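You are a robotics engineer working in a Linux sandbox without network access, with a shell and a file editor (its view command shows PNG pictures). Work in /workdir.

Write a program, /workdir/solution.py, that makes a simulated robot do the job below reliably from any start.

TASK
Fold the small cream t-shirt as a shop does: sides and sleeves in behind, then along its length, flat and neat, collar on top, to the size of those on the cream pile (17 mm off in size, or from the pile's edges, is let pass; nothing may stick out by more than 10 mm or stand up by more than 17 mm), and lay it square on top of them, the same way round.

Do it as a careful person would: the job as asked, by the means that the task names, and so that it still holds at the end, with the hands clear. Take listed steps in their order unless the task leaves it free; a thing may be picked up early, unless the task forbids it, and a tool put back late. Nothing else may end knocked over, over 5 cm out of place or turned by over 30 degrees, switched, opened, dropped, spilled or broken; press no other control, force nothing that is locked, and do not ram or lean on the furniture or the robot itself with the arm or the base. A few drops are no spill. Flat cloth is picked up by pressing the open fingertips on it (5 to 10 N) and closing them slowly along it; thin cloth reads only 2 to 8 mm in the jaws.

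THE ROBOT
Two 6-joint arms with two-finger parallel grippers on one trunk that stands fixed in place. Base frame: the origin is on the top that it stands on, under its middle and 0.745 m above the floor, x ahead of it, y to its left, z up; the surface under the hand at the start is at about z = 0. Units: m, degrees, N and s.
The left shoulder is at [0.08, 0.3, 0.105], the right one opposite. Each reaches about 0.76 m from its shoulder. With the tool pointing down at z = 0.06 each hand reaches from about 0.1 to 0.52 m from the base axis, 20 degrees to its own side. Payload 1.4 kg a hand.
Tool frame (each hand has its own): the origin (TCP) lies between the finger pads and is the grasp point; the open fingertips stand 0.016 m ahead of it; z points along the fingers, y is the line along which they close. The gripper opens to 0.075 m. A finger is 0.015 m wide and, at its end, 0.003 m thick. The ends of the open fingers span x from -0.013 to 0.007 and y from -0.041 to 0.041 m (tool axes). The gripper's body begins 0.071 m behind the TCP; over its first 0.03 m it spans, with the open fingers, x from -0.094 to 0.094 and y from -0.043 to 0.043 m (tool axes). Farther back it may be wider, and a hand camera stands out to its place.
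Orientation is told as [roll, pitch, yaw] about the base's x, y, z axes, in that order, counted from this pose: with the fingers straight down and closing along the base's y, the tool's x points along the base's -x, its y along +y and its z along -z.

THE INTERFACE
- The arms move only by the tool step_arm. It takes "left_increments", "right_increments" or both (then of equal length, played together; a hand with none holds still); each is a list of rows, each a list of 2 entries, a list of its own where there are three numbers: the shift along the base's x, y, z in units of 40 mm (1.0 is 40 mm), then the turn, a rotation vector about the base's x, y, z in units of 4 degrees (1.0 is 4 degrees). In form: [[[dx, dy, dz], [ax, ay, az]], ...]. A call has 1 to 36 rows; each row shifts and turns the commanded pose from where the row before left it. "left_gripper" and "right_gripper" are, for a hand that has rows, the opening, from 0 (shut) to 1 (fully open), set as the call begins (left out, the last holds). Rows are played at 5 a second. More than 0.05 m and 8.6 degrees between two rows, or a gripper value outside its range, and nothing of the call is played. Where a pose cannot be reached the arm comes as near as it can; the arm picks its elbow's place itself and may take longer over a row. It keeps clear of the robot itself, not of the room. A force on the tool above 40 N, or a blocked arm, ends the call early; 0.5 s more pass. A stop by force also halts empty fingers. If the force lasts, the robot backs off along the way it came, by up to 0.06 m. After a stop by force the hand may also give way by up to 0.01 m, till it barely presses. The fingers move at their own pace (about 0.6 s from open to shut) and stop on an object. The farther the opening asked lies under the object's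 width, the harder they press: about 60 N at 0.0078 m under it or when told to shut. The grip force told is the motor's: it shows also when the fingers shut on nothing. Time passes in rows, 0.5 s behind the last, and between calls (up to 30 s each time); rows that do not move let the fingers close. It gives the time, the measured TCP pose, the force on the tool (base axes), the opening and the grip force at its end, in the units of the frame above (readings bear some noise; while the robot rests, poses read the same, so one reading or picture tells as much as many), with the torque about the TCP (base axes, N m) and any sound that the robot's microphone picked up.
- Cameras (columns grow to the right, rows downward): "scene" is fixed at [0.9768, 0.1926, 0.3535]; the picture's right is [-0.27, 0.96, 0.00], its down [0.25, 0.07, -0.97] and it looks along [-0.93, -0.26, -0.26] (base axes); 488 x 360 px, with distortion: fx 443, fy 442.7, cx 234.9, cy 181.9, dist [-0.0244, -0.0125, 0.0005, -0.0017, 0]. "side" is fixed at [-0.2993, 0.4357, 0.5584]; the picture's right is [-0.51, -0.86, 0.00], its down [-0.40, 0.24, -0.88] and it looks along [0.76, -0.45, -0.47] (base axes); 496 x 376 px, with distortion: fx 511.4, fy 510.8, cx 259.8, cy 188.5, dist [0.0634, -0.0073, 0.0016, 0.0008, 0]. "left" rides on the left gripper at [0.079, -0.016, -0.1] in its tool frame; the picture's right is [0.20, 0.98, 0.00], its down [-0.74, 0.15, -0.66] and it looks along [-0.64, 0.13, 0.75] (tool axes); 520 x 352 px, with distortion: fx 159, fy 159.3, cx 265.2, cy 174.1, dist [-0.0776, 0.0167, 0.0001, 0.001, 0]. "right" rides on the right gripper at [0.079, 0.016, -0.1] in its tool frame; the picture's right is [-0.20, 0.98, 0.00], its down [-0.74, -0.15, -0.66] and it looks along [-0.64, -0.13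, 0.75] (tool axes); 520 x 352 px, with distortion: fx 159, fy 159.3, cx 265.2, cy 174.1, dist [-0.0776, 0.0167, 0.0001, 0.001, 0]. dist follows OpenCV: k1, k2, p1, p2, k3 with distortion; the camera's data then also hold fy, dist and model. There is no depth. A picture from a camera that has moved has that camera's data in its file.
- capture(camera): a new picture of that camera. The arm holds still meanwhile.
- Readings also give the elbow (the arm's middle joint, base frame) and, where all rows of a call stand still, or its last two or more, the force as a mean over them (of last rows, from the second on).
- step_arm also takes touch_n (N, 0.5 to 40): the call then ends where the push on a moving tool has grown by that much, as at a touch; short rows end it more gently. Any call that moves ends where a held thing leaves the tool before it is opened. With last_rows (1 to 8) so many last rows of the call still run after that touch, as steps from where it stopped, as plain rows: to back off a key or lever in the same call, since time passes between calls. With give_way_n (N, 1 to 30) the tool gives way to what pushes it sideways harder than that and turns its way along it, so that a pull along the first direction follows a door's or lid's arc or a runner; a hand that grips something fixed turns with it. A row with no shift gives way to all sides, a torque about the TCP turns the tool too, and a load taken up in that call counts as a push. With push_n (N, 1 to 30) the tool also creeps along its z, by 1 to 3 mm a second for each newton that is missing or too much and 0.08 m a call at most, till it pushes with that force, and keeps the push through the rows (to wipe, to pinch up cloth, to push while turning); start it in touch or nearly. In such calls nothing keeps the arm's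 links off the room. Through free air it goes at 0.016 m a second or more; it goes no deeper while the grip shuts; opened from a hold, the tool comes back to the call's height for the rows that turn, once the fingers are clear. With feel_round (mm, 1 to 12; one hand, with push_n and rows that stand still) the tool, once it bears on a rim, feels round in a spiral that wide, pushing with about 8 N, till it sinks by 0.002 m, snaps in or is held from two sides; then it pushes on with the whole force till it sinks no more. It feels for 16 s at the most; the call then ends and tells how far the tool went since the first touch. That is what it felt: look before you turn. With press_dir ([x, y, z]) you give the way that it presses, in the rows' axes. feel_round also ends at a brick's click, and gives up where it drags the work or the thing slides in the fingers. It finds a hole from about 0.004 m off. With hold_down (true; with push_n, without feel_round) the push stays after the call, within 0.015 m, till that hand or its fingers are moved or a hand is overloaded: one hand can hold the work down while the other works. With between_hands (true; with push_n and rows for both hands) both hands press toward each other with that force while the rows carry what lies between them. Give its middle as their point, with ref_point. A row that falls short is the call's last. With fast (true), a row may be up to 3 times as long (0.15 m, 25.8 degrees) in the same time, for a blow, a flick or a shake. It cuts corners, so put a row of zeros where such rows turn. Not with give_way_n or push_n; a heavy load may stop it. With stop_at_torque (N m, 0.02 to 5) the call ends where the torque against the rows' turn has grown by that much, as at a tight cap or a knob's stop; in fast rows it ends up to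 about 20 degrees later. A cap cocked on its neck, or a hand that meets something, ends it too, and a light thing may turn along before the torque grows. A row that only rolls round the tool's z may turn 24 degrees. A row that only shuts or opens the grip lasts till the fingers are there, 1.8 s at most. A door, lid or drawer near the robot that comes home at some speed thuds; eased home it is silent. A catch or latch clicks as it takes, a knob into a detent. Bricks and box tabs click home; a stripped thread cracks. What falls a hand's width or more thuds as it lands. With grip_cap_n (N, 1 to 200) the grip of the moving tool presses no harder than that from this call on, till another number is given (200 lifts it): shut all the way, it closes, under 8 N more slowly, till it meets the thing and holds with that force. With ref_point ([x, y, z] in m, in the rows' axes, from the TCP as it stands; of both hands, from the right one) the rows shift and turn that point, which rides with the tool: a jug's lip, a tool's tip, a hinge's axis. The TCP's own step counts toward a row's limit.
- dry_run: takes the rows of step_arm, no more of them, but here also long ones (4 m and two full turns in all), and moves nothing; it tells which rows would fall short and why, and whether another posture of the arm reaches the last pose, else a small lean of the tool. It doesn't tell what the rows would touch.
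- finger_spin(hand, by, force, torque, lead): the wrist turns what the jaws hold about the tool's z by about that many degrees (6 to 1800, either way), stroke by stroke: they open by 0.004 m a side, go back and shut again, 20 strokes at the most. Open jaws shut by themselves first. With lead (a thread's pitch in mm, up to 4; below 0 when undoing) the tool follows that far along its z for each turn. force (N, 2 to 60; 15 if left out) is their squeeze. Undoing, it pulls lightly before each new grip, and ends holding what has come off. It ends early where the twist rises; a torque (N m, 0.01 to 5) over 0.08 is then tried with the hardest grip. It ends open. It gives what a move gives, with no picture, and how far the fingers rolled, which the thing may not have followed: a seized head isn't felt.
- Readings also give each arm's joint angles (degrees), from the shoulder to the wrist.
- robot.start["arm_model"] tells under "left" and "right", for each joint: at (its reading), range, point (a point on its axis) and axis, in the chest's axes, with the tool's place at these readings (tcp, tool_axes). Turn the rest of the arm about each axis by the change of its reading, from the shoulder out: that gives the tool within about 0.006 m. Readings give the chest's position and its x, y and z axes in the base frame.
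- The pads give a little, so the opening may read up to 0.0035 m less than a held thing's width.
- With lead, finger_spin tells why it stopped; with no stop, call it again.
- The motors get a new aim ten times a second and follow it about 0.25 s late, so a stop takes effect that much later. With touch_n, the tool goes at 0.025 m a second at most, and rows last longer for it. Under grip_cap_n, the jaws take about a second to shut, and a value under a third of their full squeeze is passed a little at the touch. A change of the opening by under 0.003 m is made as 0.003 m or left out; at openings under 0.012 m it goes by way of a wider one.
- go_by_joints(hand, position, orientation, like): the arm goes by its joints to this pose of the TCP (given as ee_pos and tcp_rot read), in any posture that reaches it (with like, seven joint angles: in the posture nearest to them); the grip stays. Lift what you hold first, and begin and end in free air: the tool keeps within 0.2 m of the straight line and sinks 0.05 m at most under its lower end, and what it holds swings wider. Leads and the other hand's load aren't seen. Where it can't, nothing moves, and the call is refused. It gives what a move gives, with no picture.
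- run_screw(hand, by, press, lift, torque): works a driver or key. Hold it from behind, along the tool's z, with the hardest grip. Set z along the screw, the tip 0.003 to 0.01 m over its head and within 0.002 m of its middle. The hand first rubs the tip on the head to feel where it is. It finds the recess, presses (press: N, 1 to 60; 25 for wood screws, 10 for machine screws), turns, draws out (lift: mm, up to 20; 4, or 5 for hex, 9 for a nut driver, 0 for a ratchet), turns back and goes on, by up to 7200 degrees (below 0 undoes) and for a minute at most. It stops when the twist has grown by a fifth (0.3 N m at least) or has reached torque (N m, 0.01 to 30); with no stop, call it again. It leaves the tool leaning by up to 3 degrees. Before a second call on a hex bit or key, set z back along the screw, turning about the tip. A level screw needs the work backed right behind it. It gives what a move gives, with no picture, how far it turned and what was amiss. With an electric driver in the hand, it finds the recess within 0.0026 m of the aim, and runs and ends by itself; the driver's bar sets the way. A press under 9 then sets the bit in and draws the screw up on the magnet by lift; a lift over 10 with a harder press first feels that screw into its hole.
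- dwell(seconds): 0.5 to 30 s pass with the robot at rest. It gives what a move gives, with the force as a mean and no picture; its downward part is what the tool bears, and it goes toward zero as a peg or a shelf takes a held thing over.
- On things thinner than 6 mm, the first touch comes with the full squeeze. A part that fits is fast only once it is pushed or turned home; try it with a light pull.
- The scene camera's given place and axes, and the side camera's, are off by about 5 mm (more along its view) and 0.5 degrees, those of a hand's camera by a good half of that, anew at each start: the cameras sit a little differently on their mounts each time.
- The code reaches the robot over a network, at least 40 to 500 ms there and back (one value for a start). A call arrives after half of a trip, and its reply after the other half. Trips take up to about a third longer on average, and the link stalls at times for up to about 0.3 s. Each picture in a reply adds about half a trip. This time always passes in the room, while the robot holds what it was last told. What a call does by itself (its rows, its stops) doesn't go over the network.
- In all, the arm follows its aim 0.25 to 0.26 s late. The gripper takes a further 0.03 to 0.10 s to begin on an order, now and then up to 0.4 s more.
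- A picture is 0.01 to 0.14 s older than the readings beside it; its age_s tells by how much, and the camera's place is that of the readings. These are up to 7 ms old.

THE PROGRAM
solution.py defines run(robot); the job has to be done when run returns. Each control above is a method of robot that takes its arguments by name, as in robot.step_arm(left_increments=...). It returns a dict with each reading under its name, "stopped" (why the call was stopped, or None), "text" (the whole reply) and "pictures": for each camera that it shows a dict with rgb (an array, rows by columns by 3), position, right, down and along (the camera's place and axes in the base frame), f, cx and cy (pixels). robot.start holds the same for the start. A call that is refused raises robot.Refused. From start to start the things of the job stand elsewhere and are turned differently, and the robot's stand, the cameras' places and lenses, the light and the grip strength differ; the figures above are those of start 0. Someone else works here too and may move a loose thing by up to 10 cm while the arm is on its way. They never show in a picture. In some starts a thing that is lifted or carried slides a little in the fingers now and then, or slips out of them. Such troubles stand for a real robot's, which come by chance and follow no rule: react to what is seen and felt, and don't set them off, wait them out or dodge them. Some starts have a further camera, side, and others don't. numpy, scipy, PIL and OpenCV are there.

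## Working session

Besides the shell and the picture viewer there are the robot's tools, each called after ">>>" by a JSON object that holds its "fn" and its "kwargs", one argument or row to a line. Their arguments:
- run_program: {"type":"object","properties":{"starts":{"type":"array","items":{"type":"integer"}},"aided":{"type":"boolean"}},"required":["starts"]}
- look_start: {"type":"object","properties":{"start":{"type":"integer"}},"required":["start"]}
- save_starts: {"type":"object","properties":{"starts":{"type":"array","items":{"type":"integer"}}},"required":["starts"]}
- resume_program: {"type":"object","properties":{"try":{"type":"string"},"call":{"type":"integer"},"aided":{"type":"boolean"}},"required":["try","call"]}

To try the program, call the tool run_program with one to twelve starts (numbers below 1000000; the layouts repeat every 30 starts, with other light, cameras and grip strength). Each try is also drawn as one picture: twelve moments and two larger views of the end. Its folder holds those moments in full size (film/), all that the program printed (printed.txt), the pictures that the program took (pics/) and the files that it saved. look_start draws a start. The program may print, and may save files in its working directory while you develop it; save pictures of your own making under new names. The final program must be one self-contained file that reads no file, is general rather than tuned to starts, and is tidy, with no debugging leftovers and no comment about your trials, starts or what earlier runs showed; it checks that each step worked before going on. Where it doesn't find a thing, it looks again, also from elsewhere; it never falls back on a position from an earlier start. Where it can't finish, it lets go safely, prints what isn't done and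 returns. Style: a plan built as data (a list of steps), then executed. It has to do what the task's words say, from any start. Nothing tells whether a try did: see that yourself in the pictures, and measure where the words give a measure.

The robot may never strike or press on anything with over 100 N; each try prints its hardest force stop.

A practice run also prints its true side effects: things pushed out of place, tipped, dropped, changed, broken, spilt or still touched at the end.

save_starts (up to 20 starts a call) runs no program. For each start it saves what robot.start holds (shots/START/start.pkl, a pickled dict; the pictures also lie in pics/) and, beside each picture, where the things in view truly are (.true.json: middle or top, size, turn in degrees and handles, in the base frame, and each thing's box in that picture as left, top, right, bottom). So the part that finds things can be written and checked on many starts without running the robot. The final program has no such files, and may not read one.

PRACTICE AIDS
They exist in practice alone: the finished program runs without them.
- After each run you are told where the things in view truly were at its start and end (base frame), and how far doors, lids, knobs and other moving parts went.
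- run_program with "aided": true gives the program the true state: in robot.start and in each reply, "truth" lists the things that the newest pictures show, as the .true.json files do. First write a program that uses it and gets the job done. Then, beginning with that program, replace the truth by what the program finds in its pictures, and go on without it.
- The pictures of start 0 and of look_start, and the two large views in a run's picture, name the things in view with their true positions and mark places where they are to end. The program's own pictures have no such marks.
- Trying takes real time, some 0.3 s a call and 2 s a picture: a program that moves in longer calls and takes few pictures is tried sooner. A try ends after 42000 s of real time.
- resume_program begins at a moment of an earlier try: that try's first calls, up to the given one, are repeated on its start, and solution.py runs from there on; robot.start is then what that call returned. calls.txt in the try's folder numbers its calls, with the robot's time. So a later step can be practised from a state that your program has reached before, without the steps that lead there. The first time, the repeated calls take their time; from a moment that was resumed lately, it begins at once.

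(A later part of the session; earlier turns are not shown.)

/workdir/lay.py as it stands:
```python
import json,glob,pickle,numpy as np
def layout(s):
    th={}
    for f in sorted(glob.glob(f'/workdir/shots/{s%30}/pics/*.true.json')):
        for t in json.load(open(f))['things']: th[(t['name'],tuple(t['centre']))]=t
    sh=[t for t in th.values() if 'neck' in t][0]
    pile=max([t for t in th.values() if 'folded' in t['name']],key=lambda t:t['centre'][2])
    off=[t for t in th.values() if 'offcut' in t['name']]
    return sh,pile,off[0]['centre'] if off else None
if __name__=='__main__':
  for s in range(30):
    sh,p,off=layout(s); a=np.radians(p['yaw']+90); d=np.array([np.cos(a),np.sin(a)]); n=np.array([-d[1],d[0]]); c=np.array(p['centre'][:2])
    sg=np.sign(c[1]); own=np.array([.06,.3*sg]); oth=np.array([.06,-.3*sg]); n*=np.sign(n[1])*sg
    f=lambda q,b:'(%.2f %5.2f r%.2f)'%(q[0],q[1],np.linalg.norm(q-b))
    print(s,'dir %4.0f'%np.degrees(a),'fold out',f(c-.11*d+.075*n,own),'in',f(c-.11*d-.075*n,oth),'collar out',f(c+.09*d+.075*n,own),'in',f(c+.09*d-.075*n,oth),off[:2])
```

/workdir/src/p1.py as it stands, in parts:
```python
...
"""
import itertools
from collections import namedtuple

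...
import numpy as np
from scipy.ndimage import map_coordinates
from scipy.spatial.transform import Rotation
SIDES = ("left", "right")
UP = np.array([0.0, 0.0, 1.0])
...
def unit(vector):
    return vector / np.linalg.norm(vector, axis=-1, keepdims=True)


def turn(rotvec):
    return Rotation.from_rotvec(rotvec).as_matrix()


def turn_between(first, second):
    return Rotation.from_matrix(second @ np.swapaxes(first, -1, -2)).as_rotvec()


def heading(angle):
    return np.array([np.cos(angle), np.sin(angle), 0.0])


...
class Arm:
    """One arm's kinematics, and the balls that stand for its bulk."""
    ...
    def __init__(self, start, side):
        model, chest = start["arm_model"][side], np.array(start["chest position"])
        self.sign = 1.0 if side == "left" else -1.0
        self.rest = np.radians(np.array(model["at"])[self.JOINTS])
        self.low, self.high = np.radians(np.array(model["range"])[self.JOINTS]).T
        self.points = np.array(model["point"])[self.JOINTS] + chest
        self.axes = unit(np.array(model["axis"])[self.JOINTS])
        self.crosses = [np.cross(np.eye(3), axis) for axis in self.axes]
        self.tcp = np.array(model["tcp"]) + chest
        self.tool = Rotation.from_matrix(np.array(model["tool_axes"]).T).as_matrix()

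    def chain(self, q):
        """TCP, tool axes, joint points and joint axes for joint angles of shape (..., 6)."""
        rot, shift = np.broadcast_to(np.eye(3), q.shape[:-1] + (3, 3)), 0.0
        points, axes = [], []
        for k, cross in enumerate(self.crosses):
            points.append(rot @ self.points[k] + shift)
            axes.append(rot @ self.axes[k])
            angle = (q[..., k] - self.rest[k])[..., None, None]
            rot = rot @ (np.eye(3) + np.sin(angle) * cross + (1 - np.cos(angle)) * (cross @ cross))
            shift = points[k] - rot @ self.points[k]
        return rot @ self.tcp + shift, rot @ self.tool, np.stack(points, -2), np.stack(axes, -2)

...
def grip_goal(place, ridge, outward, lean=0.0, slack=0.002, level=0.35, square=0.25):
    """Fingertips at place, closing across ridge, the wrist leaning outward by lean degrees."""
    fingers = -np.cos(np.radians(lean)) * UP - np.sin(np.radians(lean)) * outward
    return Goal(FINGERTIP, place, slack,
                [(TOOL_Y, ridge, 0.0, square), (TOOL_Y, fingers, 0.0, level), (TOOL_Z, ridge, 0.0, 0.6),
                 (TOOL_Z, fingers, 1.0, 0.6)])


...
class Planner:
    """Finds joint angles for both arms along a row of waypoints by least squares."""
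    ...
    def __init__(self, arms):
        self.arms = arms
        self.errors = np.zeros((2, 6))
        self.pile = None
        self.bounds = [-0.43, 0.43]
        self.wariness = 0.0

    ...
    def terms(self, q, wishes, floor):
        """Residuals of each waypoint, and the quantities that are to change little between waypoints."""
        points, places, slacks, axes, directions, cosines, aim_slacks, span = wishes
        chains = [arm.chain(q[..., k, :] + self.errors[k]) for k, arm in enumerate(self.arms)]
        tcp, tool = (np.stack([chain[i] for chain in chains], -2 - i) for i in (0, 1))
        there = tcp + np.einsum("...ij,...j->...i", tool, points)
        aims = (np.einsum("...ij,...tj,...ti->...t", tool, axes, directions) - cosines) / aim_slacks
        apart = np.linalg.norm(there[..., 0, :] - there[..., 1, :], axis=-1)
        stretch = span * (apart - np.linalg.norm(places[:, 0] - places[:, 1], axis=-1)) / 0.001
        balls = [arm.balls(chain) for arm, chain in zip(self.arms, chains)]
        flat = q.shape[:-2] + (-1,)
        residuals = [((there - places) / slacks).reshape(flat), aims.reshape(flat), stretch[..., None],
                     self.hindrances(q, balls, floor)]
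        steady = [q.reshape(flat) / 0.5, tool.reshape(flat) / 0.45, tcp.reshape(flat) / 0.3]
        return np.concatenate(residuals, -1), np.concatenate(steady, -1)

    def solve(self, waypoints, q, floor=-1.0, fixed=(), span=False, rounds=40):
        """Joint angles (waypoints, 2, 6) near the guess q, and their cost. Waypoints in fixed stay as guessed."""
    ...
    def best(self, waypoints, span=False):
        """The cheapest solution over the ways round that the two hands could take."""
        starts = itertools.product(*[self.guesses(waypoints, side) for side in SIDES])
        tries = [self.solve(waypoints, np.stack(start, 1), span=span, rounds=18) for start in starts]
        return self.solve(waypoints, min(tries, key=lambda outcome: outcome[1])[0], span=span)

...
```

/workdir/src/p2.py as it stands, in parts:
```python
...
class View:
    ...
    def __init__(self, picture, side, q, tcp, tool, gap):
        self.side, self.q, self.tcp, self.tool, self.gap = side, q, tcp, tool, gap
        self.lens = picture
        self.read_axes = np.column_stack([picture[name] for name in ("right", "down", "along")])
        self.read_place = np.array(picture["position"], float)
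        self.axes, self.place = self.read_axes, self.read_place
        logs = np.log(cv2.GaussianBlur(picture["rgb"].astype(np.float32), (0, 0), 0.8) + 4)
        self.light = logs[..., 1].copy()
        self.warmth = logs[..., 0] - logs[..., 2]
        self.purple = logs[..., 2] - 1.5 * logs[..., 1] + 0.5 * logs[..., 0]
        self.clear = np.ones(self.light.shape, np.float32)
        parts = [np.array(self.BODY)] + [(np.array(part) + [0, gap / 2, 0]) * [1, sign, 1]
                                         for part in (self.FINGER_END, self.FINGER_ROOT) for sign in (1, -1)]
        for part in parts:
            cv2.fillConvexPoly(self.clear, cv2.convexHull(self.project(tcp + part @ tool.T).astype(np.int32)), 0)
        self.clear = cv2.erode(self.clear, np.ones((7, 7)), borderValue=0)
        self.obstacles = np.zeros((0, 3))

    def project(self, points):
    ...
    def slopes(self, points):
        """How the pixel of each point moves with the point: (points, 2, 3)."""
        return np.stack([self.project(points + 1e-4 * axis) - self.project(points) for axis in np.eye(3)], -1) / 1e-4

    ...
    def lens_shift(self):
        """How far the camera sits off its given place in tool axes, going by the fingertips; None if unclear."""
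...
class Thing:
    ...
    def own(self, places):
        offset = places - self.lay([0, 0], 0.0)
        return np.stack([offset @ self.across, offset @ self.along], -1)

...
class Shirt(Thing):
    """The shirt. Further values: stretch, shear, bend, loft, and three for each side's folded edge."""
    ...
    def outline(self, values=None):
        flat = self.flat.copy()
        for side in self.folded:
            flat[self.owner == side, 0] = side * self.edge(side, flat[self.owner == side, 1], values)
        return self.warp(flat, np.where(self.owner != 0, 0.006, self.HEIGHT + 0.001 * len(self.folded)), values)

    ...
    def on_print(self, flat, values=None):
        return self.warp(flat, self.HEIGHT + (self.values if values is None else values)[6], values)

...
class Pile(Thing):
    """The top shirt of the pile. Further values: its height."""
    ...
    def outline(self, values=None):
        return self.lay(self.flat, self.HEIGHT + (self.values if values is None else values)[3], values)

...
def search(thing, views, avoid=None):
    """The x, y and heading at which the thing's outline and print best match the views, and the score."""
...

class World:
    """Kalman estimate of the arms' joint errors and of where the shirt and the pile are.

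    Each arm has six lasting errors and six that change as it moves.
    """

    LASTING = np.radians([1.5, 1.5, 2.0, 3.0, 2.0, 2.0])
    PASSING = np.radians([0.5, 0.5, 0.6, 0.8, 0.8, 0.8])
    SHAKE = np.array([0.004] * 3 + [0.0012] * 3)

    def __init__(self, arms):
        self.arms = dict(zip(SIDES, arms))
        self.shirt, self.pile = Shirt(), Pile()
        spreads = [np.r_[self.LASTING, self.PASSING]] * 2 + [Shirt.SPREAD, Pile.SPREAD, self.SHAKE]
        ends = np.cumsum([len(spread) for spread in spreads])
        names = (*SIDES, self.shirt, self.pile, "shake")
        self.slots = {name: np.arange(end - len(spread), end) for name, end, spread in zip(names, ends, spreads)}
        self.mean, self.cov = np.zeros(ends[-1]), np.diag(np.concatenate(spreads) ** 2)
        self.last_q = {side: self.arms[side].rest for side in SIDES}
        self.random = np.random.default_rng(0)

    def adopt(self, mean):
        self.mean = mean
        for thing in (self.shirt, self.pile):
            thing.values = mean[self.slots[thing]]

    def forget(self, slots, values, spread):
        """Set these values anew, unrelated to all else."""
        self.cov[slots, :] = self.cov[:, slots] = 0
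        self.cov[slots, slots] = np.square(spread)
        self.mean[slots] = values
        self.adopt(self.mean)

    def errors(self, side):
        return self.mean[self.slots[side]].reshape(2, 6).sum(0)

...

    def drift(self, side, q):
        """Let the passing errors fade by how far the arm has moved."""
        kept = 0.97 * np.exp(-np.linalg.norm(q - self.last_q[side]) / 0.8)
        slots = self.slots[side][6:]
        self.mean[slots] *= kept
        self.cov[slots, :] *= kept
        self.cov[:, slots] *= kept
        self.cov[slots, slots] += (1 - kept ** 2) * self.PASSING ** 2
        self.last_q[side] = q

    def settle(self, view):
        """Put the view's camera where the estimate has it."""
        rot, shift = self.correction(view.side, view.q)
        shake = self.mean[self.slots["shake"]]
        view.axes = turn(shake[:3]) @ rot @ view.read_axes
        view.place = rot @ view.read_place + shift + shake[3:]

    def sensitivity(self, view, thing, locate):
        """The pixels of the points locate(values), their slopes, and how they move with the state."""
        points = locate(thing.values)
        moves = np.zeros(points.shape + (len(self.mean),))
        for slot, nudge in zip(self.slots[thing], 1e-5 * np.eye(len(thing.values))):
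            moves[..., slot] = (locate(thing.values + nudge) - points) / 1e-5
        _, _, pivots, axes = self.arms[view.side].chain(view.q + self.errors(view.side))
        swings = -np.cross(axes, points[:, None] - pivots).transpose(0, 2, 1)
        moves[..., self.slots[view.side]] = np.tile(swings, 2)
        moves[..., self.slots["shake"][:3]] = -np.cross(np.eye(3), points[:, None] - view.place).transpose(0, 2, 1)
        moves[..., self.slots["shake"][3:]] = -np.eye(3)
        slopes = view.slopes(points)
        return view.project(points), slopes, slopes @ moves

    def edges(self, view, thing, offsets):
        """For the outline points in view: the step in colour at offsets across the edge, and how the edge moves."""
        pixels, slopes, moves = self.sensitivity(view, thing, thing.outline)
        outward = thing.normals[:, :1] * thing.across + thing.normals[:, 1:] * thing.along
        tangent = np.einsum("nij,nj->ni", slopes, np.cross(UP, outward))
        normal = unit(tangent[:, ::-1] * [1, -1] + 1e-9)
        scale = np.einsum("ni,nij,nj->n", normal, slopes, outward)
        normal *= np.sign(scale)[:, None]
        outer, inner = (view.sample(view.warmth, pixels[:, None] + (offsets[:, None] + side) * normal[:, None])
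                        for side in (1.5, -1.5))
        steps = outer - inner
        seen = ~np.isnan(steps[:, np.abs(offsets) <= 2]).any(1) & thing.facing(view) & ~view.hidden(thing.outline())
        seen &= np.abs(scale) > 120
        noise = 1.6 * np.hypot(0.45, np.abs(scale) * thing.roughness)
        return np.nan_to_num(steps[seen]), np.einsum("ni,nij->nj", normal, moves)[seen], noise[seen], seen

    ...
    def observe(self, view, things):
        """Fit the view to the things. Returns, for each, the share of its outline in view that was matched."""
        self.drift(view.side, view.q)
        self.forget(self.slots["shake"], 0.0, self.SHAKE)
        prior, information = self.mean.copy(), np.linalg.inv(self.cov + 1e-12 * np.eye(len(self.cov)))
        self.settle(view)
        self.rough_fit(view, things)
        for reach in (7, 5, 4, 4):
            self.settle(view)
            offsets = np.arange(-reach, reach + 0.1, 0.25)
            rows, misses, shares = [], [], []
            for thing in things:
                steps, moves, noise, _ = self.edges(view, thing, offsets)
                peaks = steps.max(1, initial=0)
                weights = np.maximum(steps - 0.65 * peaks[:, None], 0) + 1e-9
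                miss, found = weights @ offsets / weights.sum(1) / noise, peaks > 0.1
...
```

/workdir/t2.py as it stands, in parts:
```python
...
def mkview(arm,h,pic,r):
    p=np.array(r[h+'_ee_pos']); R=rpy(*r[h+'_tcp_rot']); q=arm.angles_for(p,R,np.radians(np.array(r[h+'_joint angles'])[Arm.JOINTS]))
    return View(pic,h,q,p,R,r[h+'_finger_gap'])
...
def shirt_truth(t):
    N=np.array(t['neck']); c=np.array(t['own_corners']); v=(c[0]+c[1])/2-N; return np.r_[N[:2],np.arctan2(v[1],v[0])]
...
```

```bash
cd /workdir/src; python - <<'E'
s=open('p1.py').read()
s=s.replace("import itertools\n","import copy\nimport itertools\n").replace("from scipy.ndimage","from scipy.linalg import block_diag\nfrom scipy.ndimage")
s=s.replace('''        self.crosses = [np.cross(np.eye(3), axis) for axis in self.axes]
''','')
s=s.replace('''        for k, cross in enumerate(self.crosses):
''','''        for k, cross in enumerate(np.cross(np.eye(3), self.axes[:, None])):
''')
s=s.replace('''    def chain(self, q):
''','''    def flawed(self, flaws):
        """A copy with a small turn and shift before each joint and before the tool, and six errors of angle."""
        arm, rot, shift, places, rots = copy.copy(self), np.eye(3), 0.0, [], []
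        twists = flaws[:42].reshape(7, 6)
        for pivot, small_turn, small_shift in zip([*self.points, self.tcp], turn(twists[:, :3]), twists[:, 3:]):
            places.append(rot @ (pivot + small_shift) + shift)
            rot = rot @ small_turn
            shift = places[-1] - rot @ pivot
            rots.append(rot)
        arm.points, arm.tcp, arm.tool = np.array(places[:6]), places[6], rot @ self.tool
        arm.axes = np.einsum("kij,kj->ki", rots[:6], self.axes)
        arm.rest = self.rest - flaws[42:]
        return arm

    def chain(self, q):
''')
s=s.replace('''        self.arms = arms
        self.errors = np.zeros((2, 6))
''','''        self.arms = self.true_arms = arms
''')
s=s.replace("chains = [arm.chain(q[..., k, :] + self.errors[k]) for k, arm in enumerate(self.arms)]","chains = [arm.chain(q[..., k, :]) for k, arm in enumerate(self.true_arms)]")
open('p1.py','w').write(s)
s=open('p2.py').read()
a=s.index('class World:'); b=s.index('    def adopt')
s=s[:a]+'''class World:
    """Kalman estimate of the flaws in the arms' readings and of where the shirt and the pile are."""

    TWIST_SPREADS = [(0.018, 0.013)] + [(0.002, 0.002)] * 5 + [(0.005, 0.004)]
    ANGLE_SPREADS = np.radians([0.7, 1.7, 1.5, 2.7, 1.3, 2.0, 0.0])
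    PASSING = np.radians(0.2)
    SHAKE = np.array([0.002] * 3 + [0.0006] * 3)

    def __init__(self, arms):
        self.arms = dict(zip(SIDES, arms))
        self.shirt, self.pile = Shirt(), Pile()
        blocks = [self.flaw_covariance(arm) for arm in arms]
        blocks += [np.diag(spread ** 2) for spread in (Shirt.SPREAD, Pile.SPREAD, self.SHAKE)]
        ends = np.cumsum([len(block) for block in blocks])
        names = (*SIDES, self.shirt, self.pile, "shake")
        self.slots = {name: np.arange(end - len(block), end) for name, end, block in zip(names, ends, blocks)}
        self.mean, self.cov = np.zeros(ends[-1]), block_diag(*blocks)
        self.last_q = {side: self.arms[side].rest for side in SIDES}
        self.random = np.random.default_rng(0)

    def flaw_covariance(self, arm):
        blocks = []
        for axis, angle, (tilt, shift) in zip([*arm.axes, UP], self.ANGLE_SPREADS, self.TWIST_SPREADS):
            blocks += [tilt ** 2 * np.eye(3) + angle ** 2 * np.outer(axis, axis), shift ** 2 * np.eye(3)]
        return block_diag(*blocks, self.PASSING ** 2 * np.eye(6))

'''+s[b:]
a=s.index('    def errors('); b=s.index('    def drift')
s=s[:a]+'''    def true_arm(self, side, nudge=0.0):
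        return self.arms[side].flawed(self.mean[self.slots[side]] + nudge)

    def correction(self, side, q):
        """The turn and shift that take the hand from where it is read to where it truly is."""
        read, true = self.arms[side].chain(q), self.true_arm(side).chain(q)
        rot = true[1] @ read[1].T
        return rot, true[0] - rot @ read[0]

    def camera_moves(self, view):
        """How the view's camera turns and shifts with the state: (6, state)."""
        tcp, tool = self.true_arm(view.side).chain(view.q)[:2]
        slots, moves = self.slots[view.side], np.zeros((6, len(self.mean)))
        for slot, nudge in zip(slots, 1e-5 * np.eye(len(slots))):
            moved, turned = self.true_arm(view.side, nudge).chain(view.q)[:2]
            swing = turn_between(tool, turned)
            moves[:, slot] = np.r_[swing, moved - tcp + np.cross(swing, view.place - tcp)] / 1e-5
        moves[:, self.slots["shake"]] = np.eye(6)
        return moves

'''+s[b:]
s=s.replace("slots = self.slots[side][6:]","slots = self.slots[side][-6:]")
a=s.index('        _, _, pivots, axes = self.arms'); b=s.index('        slopes = view.slopes(points)')
s=s[:a]+'''        moves -= np.cross(np.eye(3), points[:, None] - view.place).transpose(0, 2, 1) @ view.moves[:3] + view.moves[3:]
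'''+s[b:]
s=s.replace('''        self.settle(view)
        self.rough_fit''','''        self.settle(view)
        view.moves = self.camera_moves(view)
        self.rough_fit''')
s=s.replace("        self.obstacles = np.zeros((0, 3))\n","        self.obstacles, self.moves = np.zeros((0, 3)), None\n")
open('p2.py','w').write(s)
E
cd ..; cat > t3.py <<'E'
from t2 import *
for S in (18,26,12,48):
    d=pickle.load(open(f'runs/007_start{S}/cal.pkl','rb')); arms=[Arm(d['start'],h) for h in SIDES]; t0=time.time()
    tr=shirt_truth([t for t in d['start']['truth'] if 'neck' in t][0]); V={}
    pt=max([t for t in d['start']['truth'] if 'folded' in t['name']],key=lambda t:t['centre'][2])
    for k,h in enumerate(SIDES):
        V[h]=views=[mkview(arms[k],h,r['pic'],r['r']) for r in d['recs'] if r['h']==h]
        sh=np.median([s for s in [v.lens_shift() for v in views if v.gap>0.02] if s is not None],0)
        for v in views: v.read_place=v.read_place+v.tool@sh
    W=World(arms); order=[v for p in zip(V['left'],V['right']) for v in p]
    pose,sc=search(W.shirt,order[:4]); print(S,'search',(pose-tr)*[1e3,1e3,57],sc*100,'%.1fs'%(time.time()-t0))
    W.forget(W.slots[W.shirt][:3],pose,Shirt.SPREAD[:3]); E=[]
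    for v in order:
        tip=lambda:(lambda c:c[0]@v.tcp+c[1])(W.correction(v.side,v.q)); own=lambda:np.r_[W.shirt.own(tip()),tip()[2]]
        a=own(); s=W.observe(v,[W.shirt]); E.append(np.linalg.norm(own()-a)*1e3*(1 if s[0]>=.5 else -1))
    print(np.array(E),(W.shirt.values[:3]-tr)*[1e3,1e3,57],W.shirt.values[3:6]*1e3,'%.1fs'%(time.time()-t0))
    pose,sc=search(W.pile,order[::4],W.shirt.on_print(Shirt.PRINT)); print('pile',pose*[1e3,1e3,57.3],sc*100,pt['centre'],pt['yaw']+270)
E
OMP_NUM_THREADS=1 python t3.py
```

```text
18 search [ -1.    6.  360.2] 123.29510026890922 0.6s
[21.7 15.3  7.8  7.8  1.8  6.6  5.   5.   4.5  2.4  8.9  2.3  5.4  5.3  1.9  5.1  1.8  6.2  1.4  3.2  2.6  2.6  2.2  3.1  3.8  1.5  1.   1.7  3.1  2.   0.8  2.3  2.9  2.9  3.1  1.8  2.   1.1  4.8
  1.4  4.6  1.6  4.5  2.9] [-23.5   8.3 358.8] [-7.2  0.2 -1. ] 2.7s
pile [250. 320. 180.] 89.00738642671008 [0.275, 0.348, 0.031] 180.0
26 search [13.  -1.   1.1] 132.80740290963692 0.7s
[16.7 24.8  5.6 19.4  2.9  3.4  5.4  3.8  3.8  0.8  6.4  1.4  1.2  1.   1.6  1.1  2.4  1.2  2.5  1.6  2.9  2.2  2.4  2.7  1.5  0.4  2.3  3.2  1.7  2.7  2.   4.8  2.7  1.3  1.2  1.8  3.   2.   2.4
  1.4  1.5  2.3  2.6  3.2] [-20.   -4.   -0.3] [-12.4   0.3  -3.2] 2.8s
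pile [290. 295. 188.] 120.34296160633298 [0.292, 0.306, 0.031] 185.0
12 search [-11.  -19.    3.7] 130.1244193273499 0.4s
[25.9 34.1 18.   4.5  7.2  4.6  3.9  8.7  2.6  8.   2.1  7.9  2.2  2.9  5.   4.2  2.7  5.   0.5  3.3  2.8  3.3  1.6  1.8  1.2  0.5  1.1  3.1  2.8  3.2  2.8  2.4  2.1  0.4  0.9  0.5  0.8  2.3  2.8
  2.3  0.9  1.8  2.8  1.8] [ 6.8 -2.  -0. ] [10.8  5.1 -4.1] 2.5s
pile [-60.  15. 336.] 97.22949596187601 [0.375, -0.373, 0.031] 368.0
48 search [  4.   11.  360.2] 134.7801844270497 0.4s
[21.7 15.6  7.6  9.4  8.6  4.   3.1  2.1  6.8  8.1  2.3  4.   2.8  8.5  2.8  3.   3.1  5.1  3.3  1.3  1.6  3.7  0.9  2.3  1.8  2.7  2.7  1.2  4.4  0.8  3.1  1.8  2.4  1.1  1.7  1.7  2.1  1.3  1.4
  1.5  2.1  0.6  2.8  2.4] [-20.    5.3 358.9] [-8.2 -0.9 -9.8] 2.5s
pile [260. 345. 180.] 134.2088388409192 [0.275, 0.348, 0.031] 180.0
```

```bash
cd /workdir; cat > t5.py <<'E'
from t2 import *
Shirt.SPREAD[3:6]=1e-5
rows=[]
for S in (18,26,12,48):
    d=pickle.load(open(f'runs/007_start{S}/cal.pkl','rb')); arms=[Arm(d['start'],h) for h in SIDES]
    tr=shirt_truth([t for t in d['start']['truth'] if 'neck' in t][0]); V={}
    for k,h in enumerate(SIDES):
        V[h]=views=[mkview(arms[k],h,r['pic'],r['r']) for r in d['recs'] if r['h']==h]
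        sh=np.median([s for s in [v.lens_shift() for v in views if v.gap>0.02] if s is not None],0)
        for v in views: v.read_place=v.read_place+v.tool@sh
    W=World(arms); order=[v for p in zip(V['left'],V['right']) for v in p]; T=W.shirt
    W.forget(W.slots[T][:3],tr,Shirt.SPREAD[:3])
    for i,v in enumerate(order+order):
        W.observe(v,[T])
        if i<len(order): continue
        off=np.arange(-4,4.1,.25); st,mv,nz,seen=W.edges(v,T,off); pk=st.max(1); w=np.maximum(st-.65*pk[:,None],0)+1e-9; m=w@off/w.sum(1)
        X=T.outline()[seen]; out=(T.normals[:,:1]*T.across+T.normals[:,1:]*T.along)[seen]; sl=v.slopes(X)
        tg=np.einsum('nij,nj->ni',sl,np.cross(UP,out)); nr=unit(tg[:,::-1]*[1,-1]); sc=np.abs(np.einsum('ni,nij,nj->n',nr,sl,out)); D=X-v.place
        rows+=[r for r,p in zip(zip(np.where(seen)[0],m,sc,(D*out).sum(1)/-D[:,2],[S]*len(m)),pk) if p>.15]
A=np.array(rows); n=len(T.flat)//2; A[:,0]%=n; A=A[np.abs(A[:,1])<2.5]
X=np.zeros((len(A),2*n+1)); i=A[:,0].astype(int); X[np.arange(len(A)),i]=A[:,2]; X[np.arange(len(A)),n+i]=A[:,2]*A[:,3]; X[:,-1]=1
c=np.linalg.solve(X.T@X+np.eye(2*n+1)*np.r_[np.full(2*n,1e5),0],X.T@A[:,1]); print('px bias',c[-1],np.std(A[:,1]),np.std(A[:,1]-X@c))
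for k in range(0,n): 
    if k<46 and k%2==0 or k<9 or k%6==0: print(T.flat[k]*1e3,'out %.1f dz %.1f'%(c[k]*1e3,c[n+k]*1e3),end=' | ')
E
OMP_NUM_THREADS=1 python t5.py
```

```text
px bias 0.17441176643319883 0.8103266539978026 0.5007539607838388
[ 5.  -0.3] out -1.2 dz -1.8 | [15. -1.] out -1.2 dz -1.8 | [25.  -1.7] out -0.3 dz -1.7 | [34.  -3.5] out 0.3 dz -2.0 | [42.  -6.5] out 0.7 dz -2.4 | [50.  -9.5] out 2.1 dz -1.9 | [57.  -8.5] out 1.0 dz -1.6 | [63.  -3.5] out 0.6 dz -1.8 | [70.3  0.8] out 0.4 dz -1.4 | [87.6  8.1] out 0.6 dz -1.3 | [104.8  15.3] out 0.7 dz -1.1 | [122.1  22.6] out 0.8 dz -0.9 | [139.   30.2] out 1.5 dz -1.0 | [155.2  39. ] out 2.7 dz -0.5 | [171.3  47.8] out 2.6 dz 0.1 | [187.4  56.6] out 2.0 dz 0.6 | [203.6  65.4] out 1.5 dz 0.7 | [219.7  74.2] out 0.9 dz 1.1 | [235.8  83. ] out 0.6 dz 1.2 | [252.   91.8] out -0.8 dz 0.4 | [249.2 105.2] out 1.6 dz -0.3 | [240.3 120.2] out 1.3 dz -0.5 | [231.2 135.2] out 1.0 dz -0.5 | [222.2 150.2] out 0.7 dz -0.4 | [213.3 165.2] out 0.6 dz 0.1 | [204.3 180.2] out -0.0 dz 2.5 | [188.9 178.8] out 0.8 dz 0.3 | [167.  183.7] out -1.6 dz -1.6 | [166.8 238.3] out -1.2 dz -0.9 | [166.7 292.9] out -0.8 dz -0.3 | [166.6 347.5] out -0.3 dz 0.0 | [166.5 402.1] out -0.1 dz 0.2 | [143.3 434. ] out -0.7 dz 0.3 | [ 87.8 434. ] out -0.8 dz 0.3 | [ 32.4 434. ] out -0.9 dz 0.6 | 
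```

```bash
cd /workdir; python - <<'E'
import pickle,numpy as np
np.set_printoptions(precision=2,suppress=True)
out=pickle.load(open('t3.pkl','rb'))
for k,L in out.items():
    lag=np.array([l['lag'] for l in L]); tau=np.array([l['tau'] for l in L])
    f=[np.polyfit(lag[:,j],tau[:,j],1) for j in range(6)]
    print(k,'kp',np.array(f)[:,0],'c',np.array(f)[:,1],'res',np.array([np.std(tau[:,j]-np.polyval(f[j],lag[:,j])) for j in range(6)]))
E
grep -E "^(hover|push|close|raise)" runs/006_start{9,13}/printed.txt | cut -c18-220
```

```text
(18, 'left') kp [ -0.67   7.87 -31.52  18.18  -1.    -0.89] c [ 0.07 -0.07 -0.49 -0.22 -0.01 -0.  ] res [0.24 0.27 0.35 0.43 0.11 0.07]
(18, 'right') kp [ -9.46   8.18 -30.12   6.33   0.88  -0.72] c [ 0.01  0.12  0.07  0.11 -0.01  0.01] res [0.17 0.15 0.26 0.43 0.08 0.05]
(26, 'left') kp [ -7.79  10.25 -28.79  14.84   2.17  -2.49] c [-0.01  0.13 -0.13  0.14  0.    0.  ] res [0.22 0.21 0.25 0.35 0.07 0.06]
(26, 'right') kp [-13.92   7.97 -29.39  12.75   1.44  -1.58] c [-0.09  0.02 -0.1  -0.04  0.01 -0.01] res [0.18 0.3  0.3  0.35 0.1  0.05]
(12, 'left') kp [-12.1   15.39 -26.38  12.54   0.97  -0.01] c [-0.1   0.08 -0.09 -0.02  0.01  0.01] res [0.16 0.21 0.27 0.28 0.1  0.06]
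(12, 'right') kp [ -1.21  11.56 -26.5    8.72   1.08  -0.91] c [ 0.01  0.06  0.18  0.13 -0.02  0.02] res [0.2  0.28 0.25 0.3  0.11 0.06]
(48, 'left') kp [ -4.33   8.23 -33.06   9.71   3.66  -0.57] c [ 0.04  0.01 -0.33 -0.09 -0.03 -0.01] res [0.21 0.28 0.29 0.43 0.08 0.07]
(48, 'right') kp [-15.73   6.08 -20.4    1.18  -0.72  -0.07] c [ 0.07  0.06 -0.09  0.05 -0.03  0.01] res [0.21 0.24 0.4  0.36 0.1  0.05]
rinted.txt:hover      t=4.3 r cmd [ 0.5665 -0.0687  0.0314] [ -0. -35.  -6.] at [0.5613, -0.0758, 0.0433] [0.8, -34.4, -5.6] F [0.7, -0.5, 0.7] gap 0.0749 0.0  wall 1453
rinted.txt:hover      t=4.3 l cmd [ 0.1952 -0.0296  0.036 ] [ 0.  0. -6.] at [0.2005, -0.0228, 0.045] [-1.0, -0.2, -6.5] F [-0.1, 0.2, 1.0] gap 0.0749 0.1  wall 1453
rinted.txt:push       t=6.6 l cmd [ 0.1952 -0.0296  0.036 ] [ 0.  0. -6.] at [0.2011, -0.0236, 0.0215] [-1.0, -0.2, -6.4] F [0.0, -0.2, 2.5] gap 0.0749 0.1  wall 1469
rinted.txt:push       t=6.6 r cmd [ 0.5665 -0.0687  0.0314] [ -0. -35.  -6.] at [0.5676, -0.0766, 0.0215] [0.1, -33.7, -5.5] F [-4.2, -1.0, 1.9] gap 0.0749 0.1  wall 1469
rinted.txt:close      t=13.6 l cmd [ 0.1952 -0.0296  0.036 ] [ 0.  0. -6.] at [0.2033, -0.0297, 0.0201] [-2.6, -0.8, -6.3] F [1.5, -0.4, 7.2] gap 0.0021 55.5  wall 1574
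rinted.txt:close      t=13.6 r cmd [ 0.5665 -0.0687  0.0314] [ -0. -35.  -6.] at [0.586, -0.0725, 0.0191] [1.4, -35.3, -6.3] F [-7.1, -2.2, 5.6] gap 0.0055 13.3  wall 1574
rinted.txt:raise      t=15.1 l cmd [ 0.1952 -0.0296  0.081 ] [ 0.  0. -6.] at [0.2028, -0.0227, 0.0417] [0.2, 0.2, -6.2] F [0.5, -0.3, -1.0] gap 0.0021 55.0  wall 1602
rinted.txt:raise      t=15.1 r cmd [ 0.5665 -0.0687  0.0764] [ -0. -35.  -6.] at [0.5844, -0.0752, 0.036] [0.4, -33.6, -5.8] F [-4.3, -2.1, -0.6] gap 0.0055 12.8  wall 1602
printed.txt:hover      t=4.6 r cmd [ 0.5507 -0.033   0.0314] [ -0.  -35.    6.7] at [0.5074, -0.0922, 0.036] [0.4, -25.1, 5.7] F [1.3, 1.3, 0.6] gap 0.0449 0.1  wall 1453
printed.txt:hover      t=4.6 l cmd [ 0.1798 -0.0764  0.036 ] [0.  0.  6.7] at [0.2246, 0.0043, 0.0468] [-1.6, 0.0, 2.8] F [1.0, 0.4, 0.8] gap 0.0449 0.1  wall 1453
printed.txt:push       t=6.9 l cmd [ 0.1798 -0.0764  0.036 ] [0.  0.  6.7] at [0.2245, 0.0041, 0.0231] [-1.6, 0.0, 2.8] F [0.6, 0.2, 0.7] gap 0.0449 0.1  wall 1464
printed.txt:push       t=6.9 r cmd [ 0.5507 -0.033   0.0314] [ -0.  -35.    6.7] at [0.5154, -0.0886, 0.026] [0.8, -26.2, 5.7] F [-1.0, -0.1, 0.8] gap 0.0449 0.1  wall 1464
printed.txt:close      t=9.7 l cmd [ 0.1798 -0.0764  0.036 ] [0.  0.  6.7] at [0.2243, 0.003, 0.0186] [-1.7, -0.1, 2.5] F [0.6, 0.1, 8.7] gap 0.0 30.3  wall 1497
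printed.txt:close      t=9.7 r cmd [ 0.5507 -0.033   0.0314] [ -0.  -35.    6.7] at [0.5227, -0.0876, 0.0213] [1.2, -27.0, 5.6] F [-3.9, -1.7, 5.2] gap 0.0 41.3  wall 1497
printed.txt:raise      t=11.2 l cmd [ 0.1798 -0.0764  0.081 ] [0.  0.  6.7] at [0.2213, 0.0084, 0.0407] [0.2, 1.2, 2.6] F [-0.4, 0.4, -1.0] gap 0.0 30.7  wall 1507
printed.txt:raise      t=11.2 r cmd [ 0.5507 -0.033   0.0764] [ -0.  -35.    6.7] at [0.5246, -0.0881, 0.0433] [0.9, -26.1, 5.7] F [-2.6, -1.3, -1.7] gap 0.0 40.8  wall 1507
```

```bash
cd /workdir; cat > t6.py <<'E'
from t1 import *
def side(P,N,v,s,assign,shift=None):
    u=np.cross(UP,v)*s; g=0.02
    pts=[N+0.095*u+0.04*v,N+0.087*u+0.405*v]; hs=[0.168,0.115]
    def wp(off,zs,**k): return {h:grip_goal(pts[i]+o+z*UP,v,u,**k) for h,i,o,z in zip(assign,(0,1),off,zs)}
    W=[wp([0*u]*2,[0.003]*2,level=0.02,square=0.12)]
    for f,k in ((.5,dict(slack=.008)),(1,dict(slack=.004)),(.5,dict(slack=.004))): W.append(wp([-u*h*f for h in hs],[h*f for h in hs],**k))
    if shift is None: W.append(wp([0*u]*2,[0.015]*2,lean=30))
    else: W+= [wp([0*u]*2,[0.015]*2,lean=15),wp([shift]*2,[0.015]*2,lean=30)]
    return W
for s in (3,6,13,18,22,10,0,2,12,20):
    st=pickle.load(open(f'shots/{s}/start.pkl','rb')); P=Planner([Arm(st,h) for h in SIDES])
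    sh,pt,_=layout(s); pile=P.pile=Pile(pt); N=np.array(sh['neck'])*[1,1,0]; c=np.array(sh['own_corners']); v=unit(((c[0]+c[1])/2-N)*[1,1,0])
    sg=np.sign(pile.c[1]); s1=np.sign(np.cross(UP,v)[1])*sg; M=N+.217*v
    print(s,'M',M[:2]*1e3,'ang %.0f'%np.degrees(np.arctan2(v[1],v[0])),'fold1',[round(P.best(side(P,N,v,s1,a,sg*np.array([0,.05,0])),True)[1]) for a in (SIDES,SIDES[::-1])])
st=pickle.load(open(f'shots/3/start.pkl','rb')); P=Planner([Arm(st,h) for h in SIDES])
for name,ang0,sg in (('far',180,1),('near',0,-1)):
  for x in (0.35,0.40):
    for da in (-15,0,15):
      o=''
      for y in (-0.08,-0.04,0,0.04):
        v=heading(np.radians(ang0+da)); N=np.array([x,y*sg,0])-.217*v; s1=np.sign(np.cross(UP,v)[1])*sg
        o+=' y%.2f'%y+str([round(P.best(side(P,N,v,-s1,a),True)[1]) for a in (SIDES,SIDES[::-1])])
      print(name,x,da,o)
E
OMP_NUM_THREADS=1 python t6.py
```

```text
3 M [ 411. -163.] ang -177 fold1 [29, 14]
6 M [ 426. -145.] ang 176 fold1 [30, 15]
13 M [ 387. -147.] ang -173 fold1 [24, 13]
18 M [360. -68.] ang -174 fold1 [16, 14]
22 M [ 390. -158.] ang 180 fold1 [26, 13]
10 M [ 383. -111.] ang 179 fold1 [20, 13]
0 M [356. 164.] ang 2 fold1 [23, 17]
2 M [315.  78.] ang 3 fold1 [15, 14]
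12 M [333.  65.] ang 0 fold1 [14, 15]
20 M [332. 120.] ang 3 fold1 [18, 14]
far 0.35 -15  y-0.08[28, 11] y-0.04[16, 12] y0.00[14, 13] y0.04[12, 14]
far 0.35 0  y-0.08[29, 18] y-0.04[17, 11] y0.00[14, 12] y0.04[12, 14]
far 0.35 15  y-0.08[28, 32] y-0.04[18, 23] y0.00[14, 23] y0.04[12, 16]
far 0.4 -15  y-0.08[68, 12] y-0.04[28, 13] y0.00[16, 14] y0.04[14, 16]
far 0.4 0  y-0.08[65, 25] y-0.04[31, 15] y0.00[17, 14] y0.04[14, 16]
far 0.4 15  y-0.08[54, 32] y-0.04[30, 47] y0.00[18, 30] y0.04[15, 21]
near 0.35 -15  y-0.08[29, 25] y-0.04[19, 22] y0.00[16, 24] y0.04[14, 16]
near 0.35 0  y-0.08[32, 17] y-0.04[19, 11] y0.00[16, 11] y0.04[14, 13]
near 0.35 15  y-0.08[33, 9] y-0.04[19, 10] y0.00[17, 11] y0.04[16, 12]
near 0.4 -15  y-0.08[55, 35] y-0.04[32, 31] y0.00[20, 30] y0.04[17, 22]
near 0.4 0  y-0.08[70, 21] y-0.04[35, 17] y0.00[20, 13] y0.04[17, 14]
near 0.4 15  y-0.08[80, 10] y-0.04[35, 11] y0.00[21, 11] y0.04[21, 13]
```

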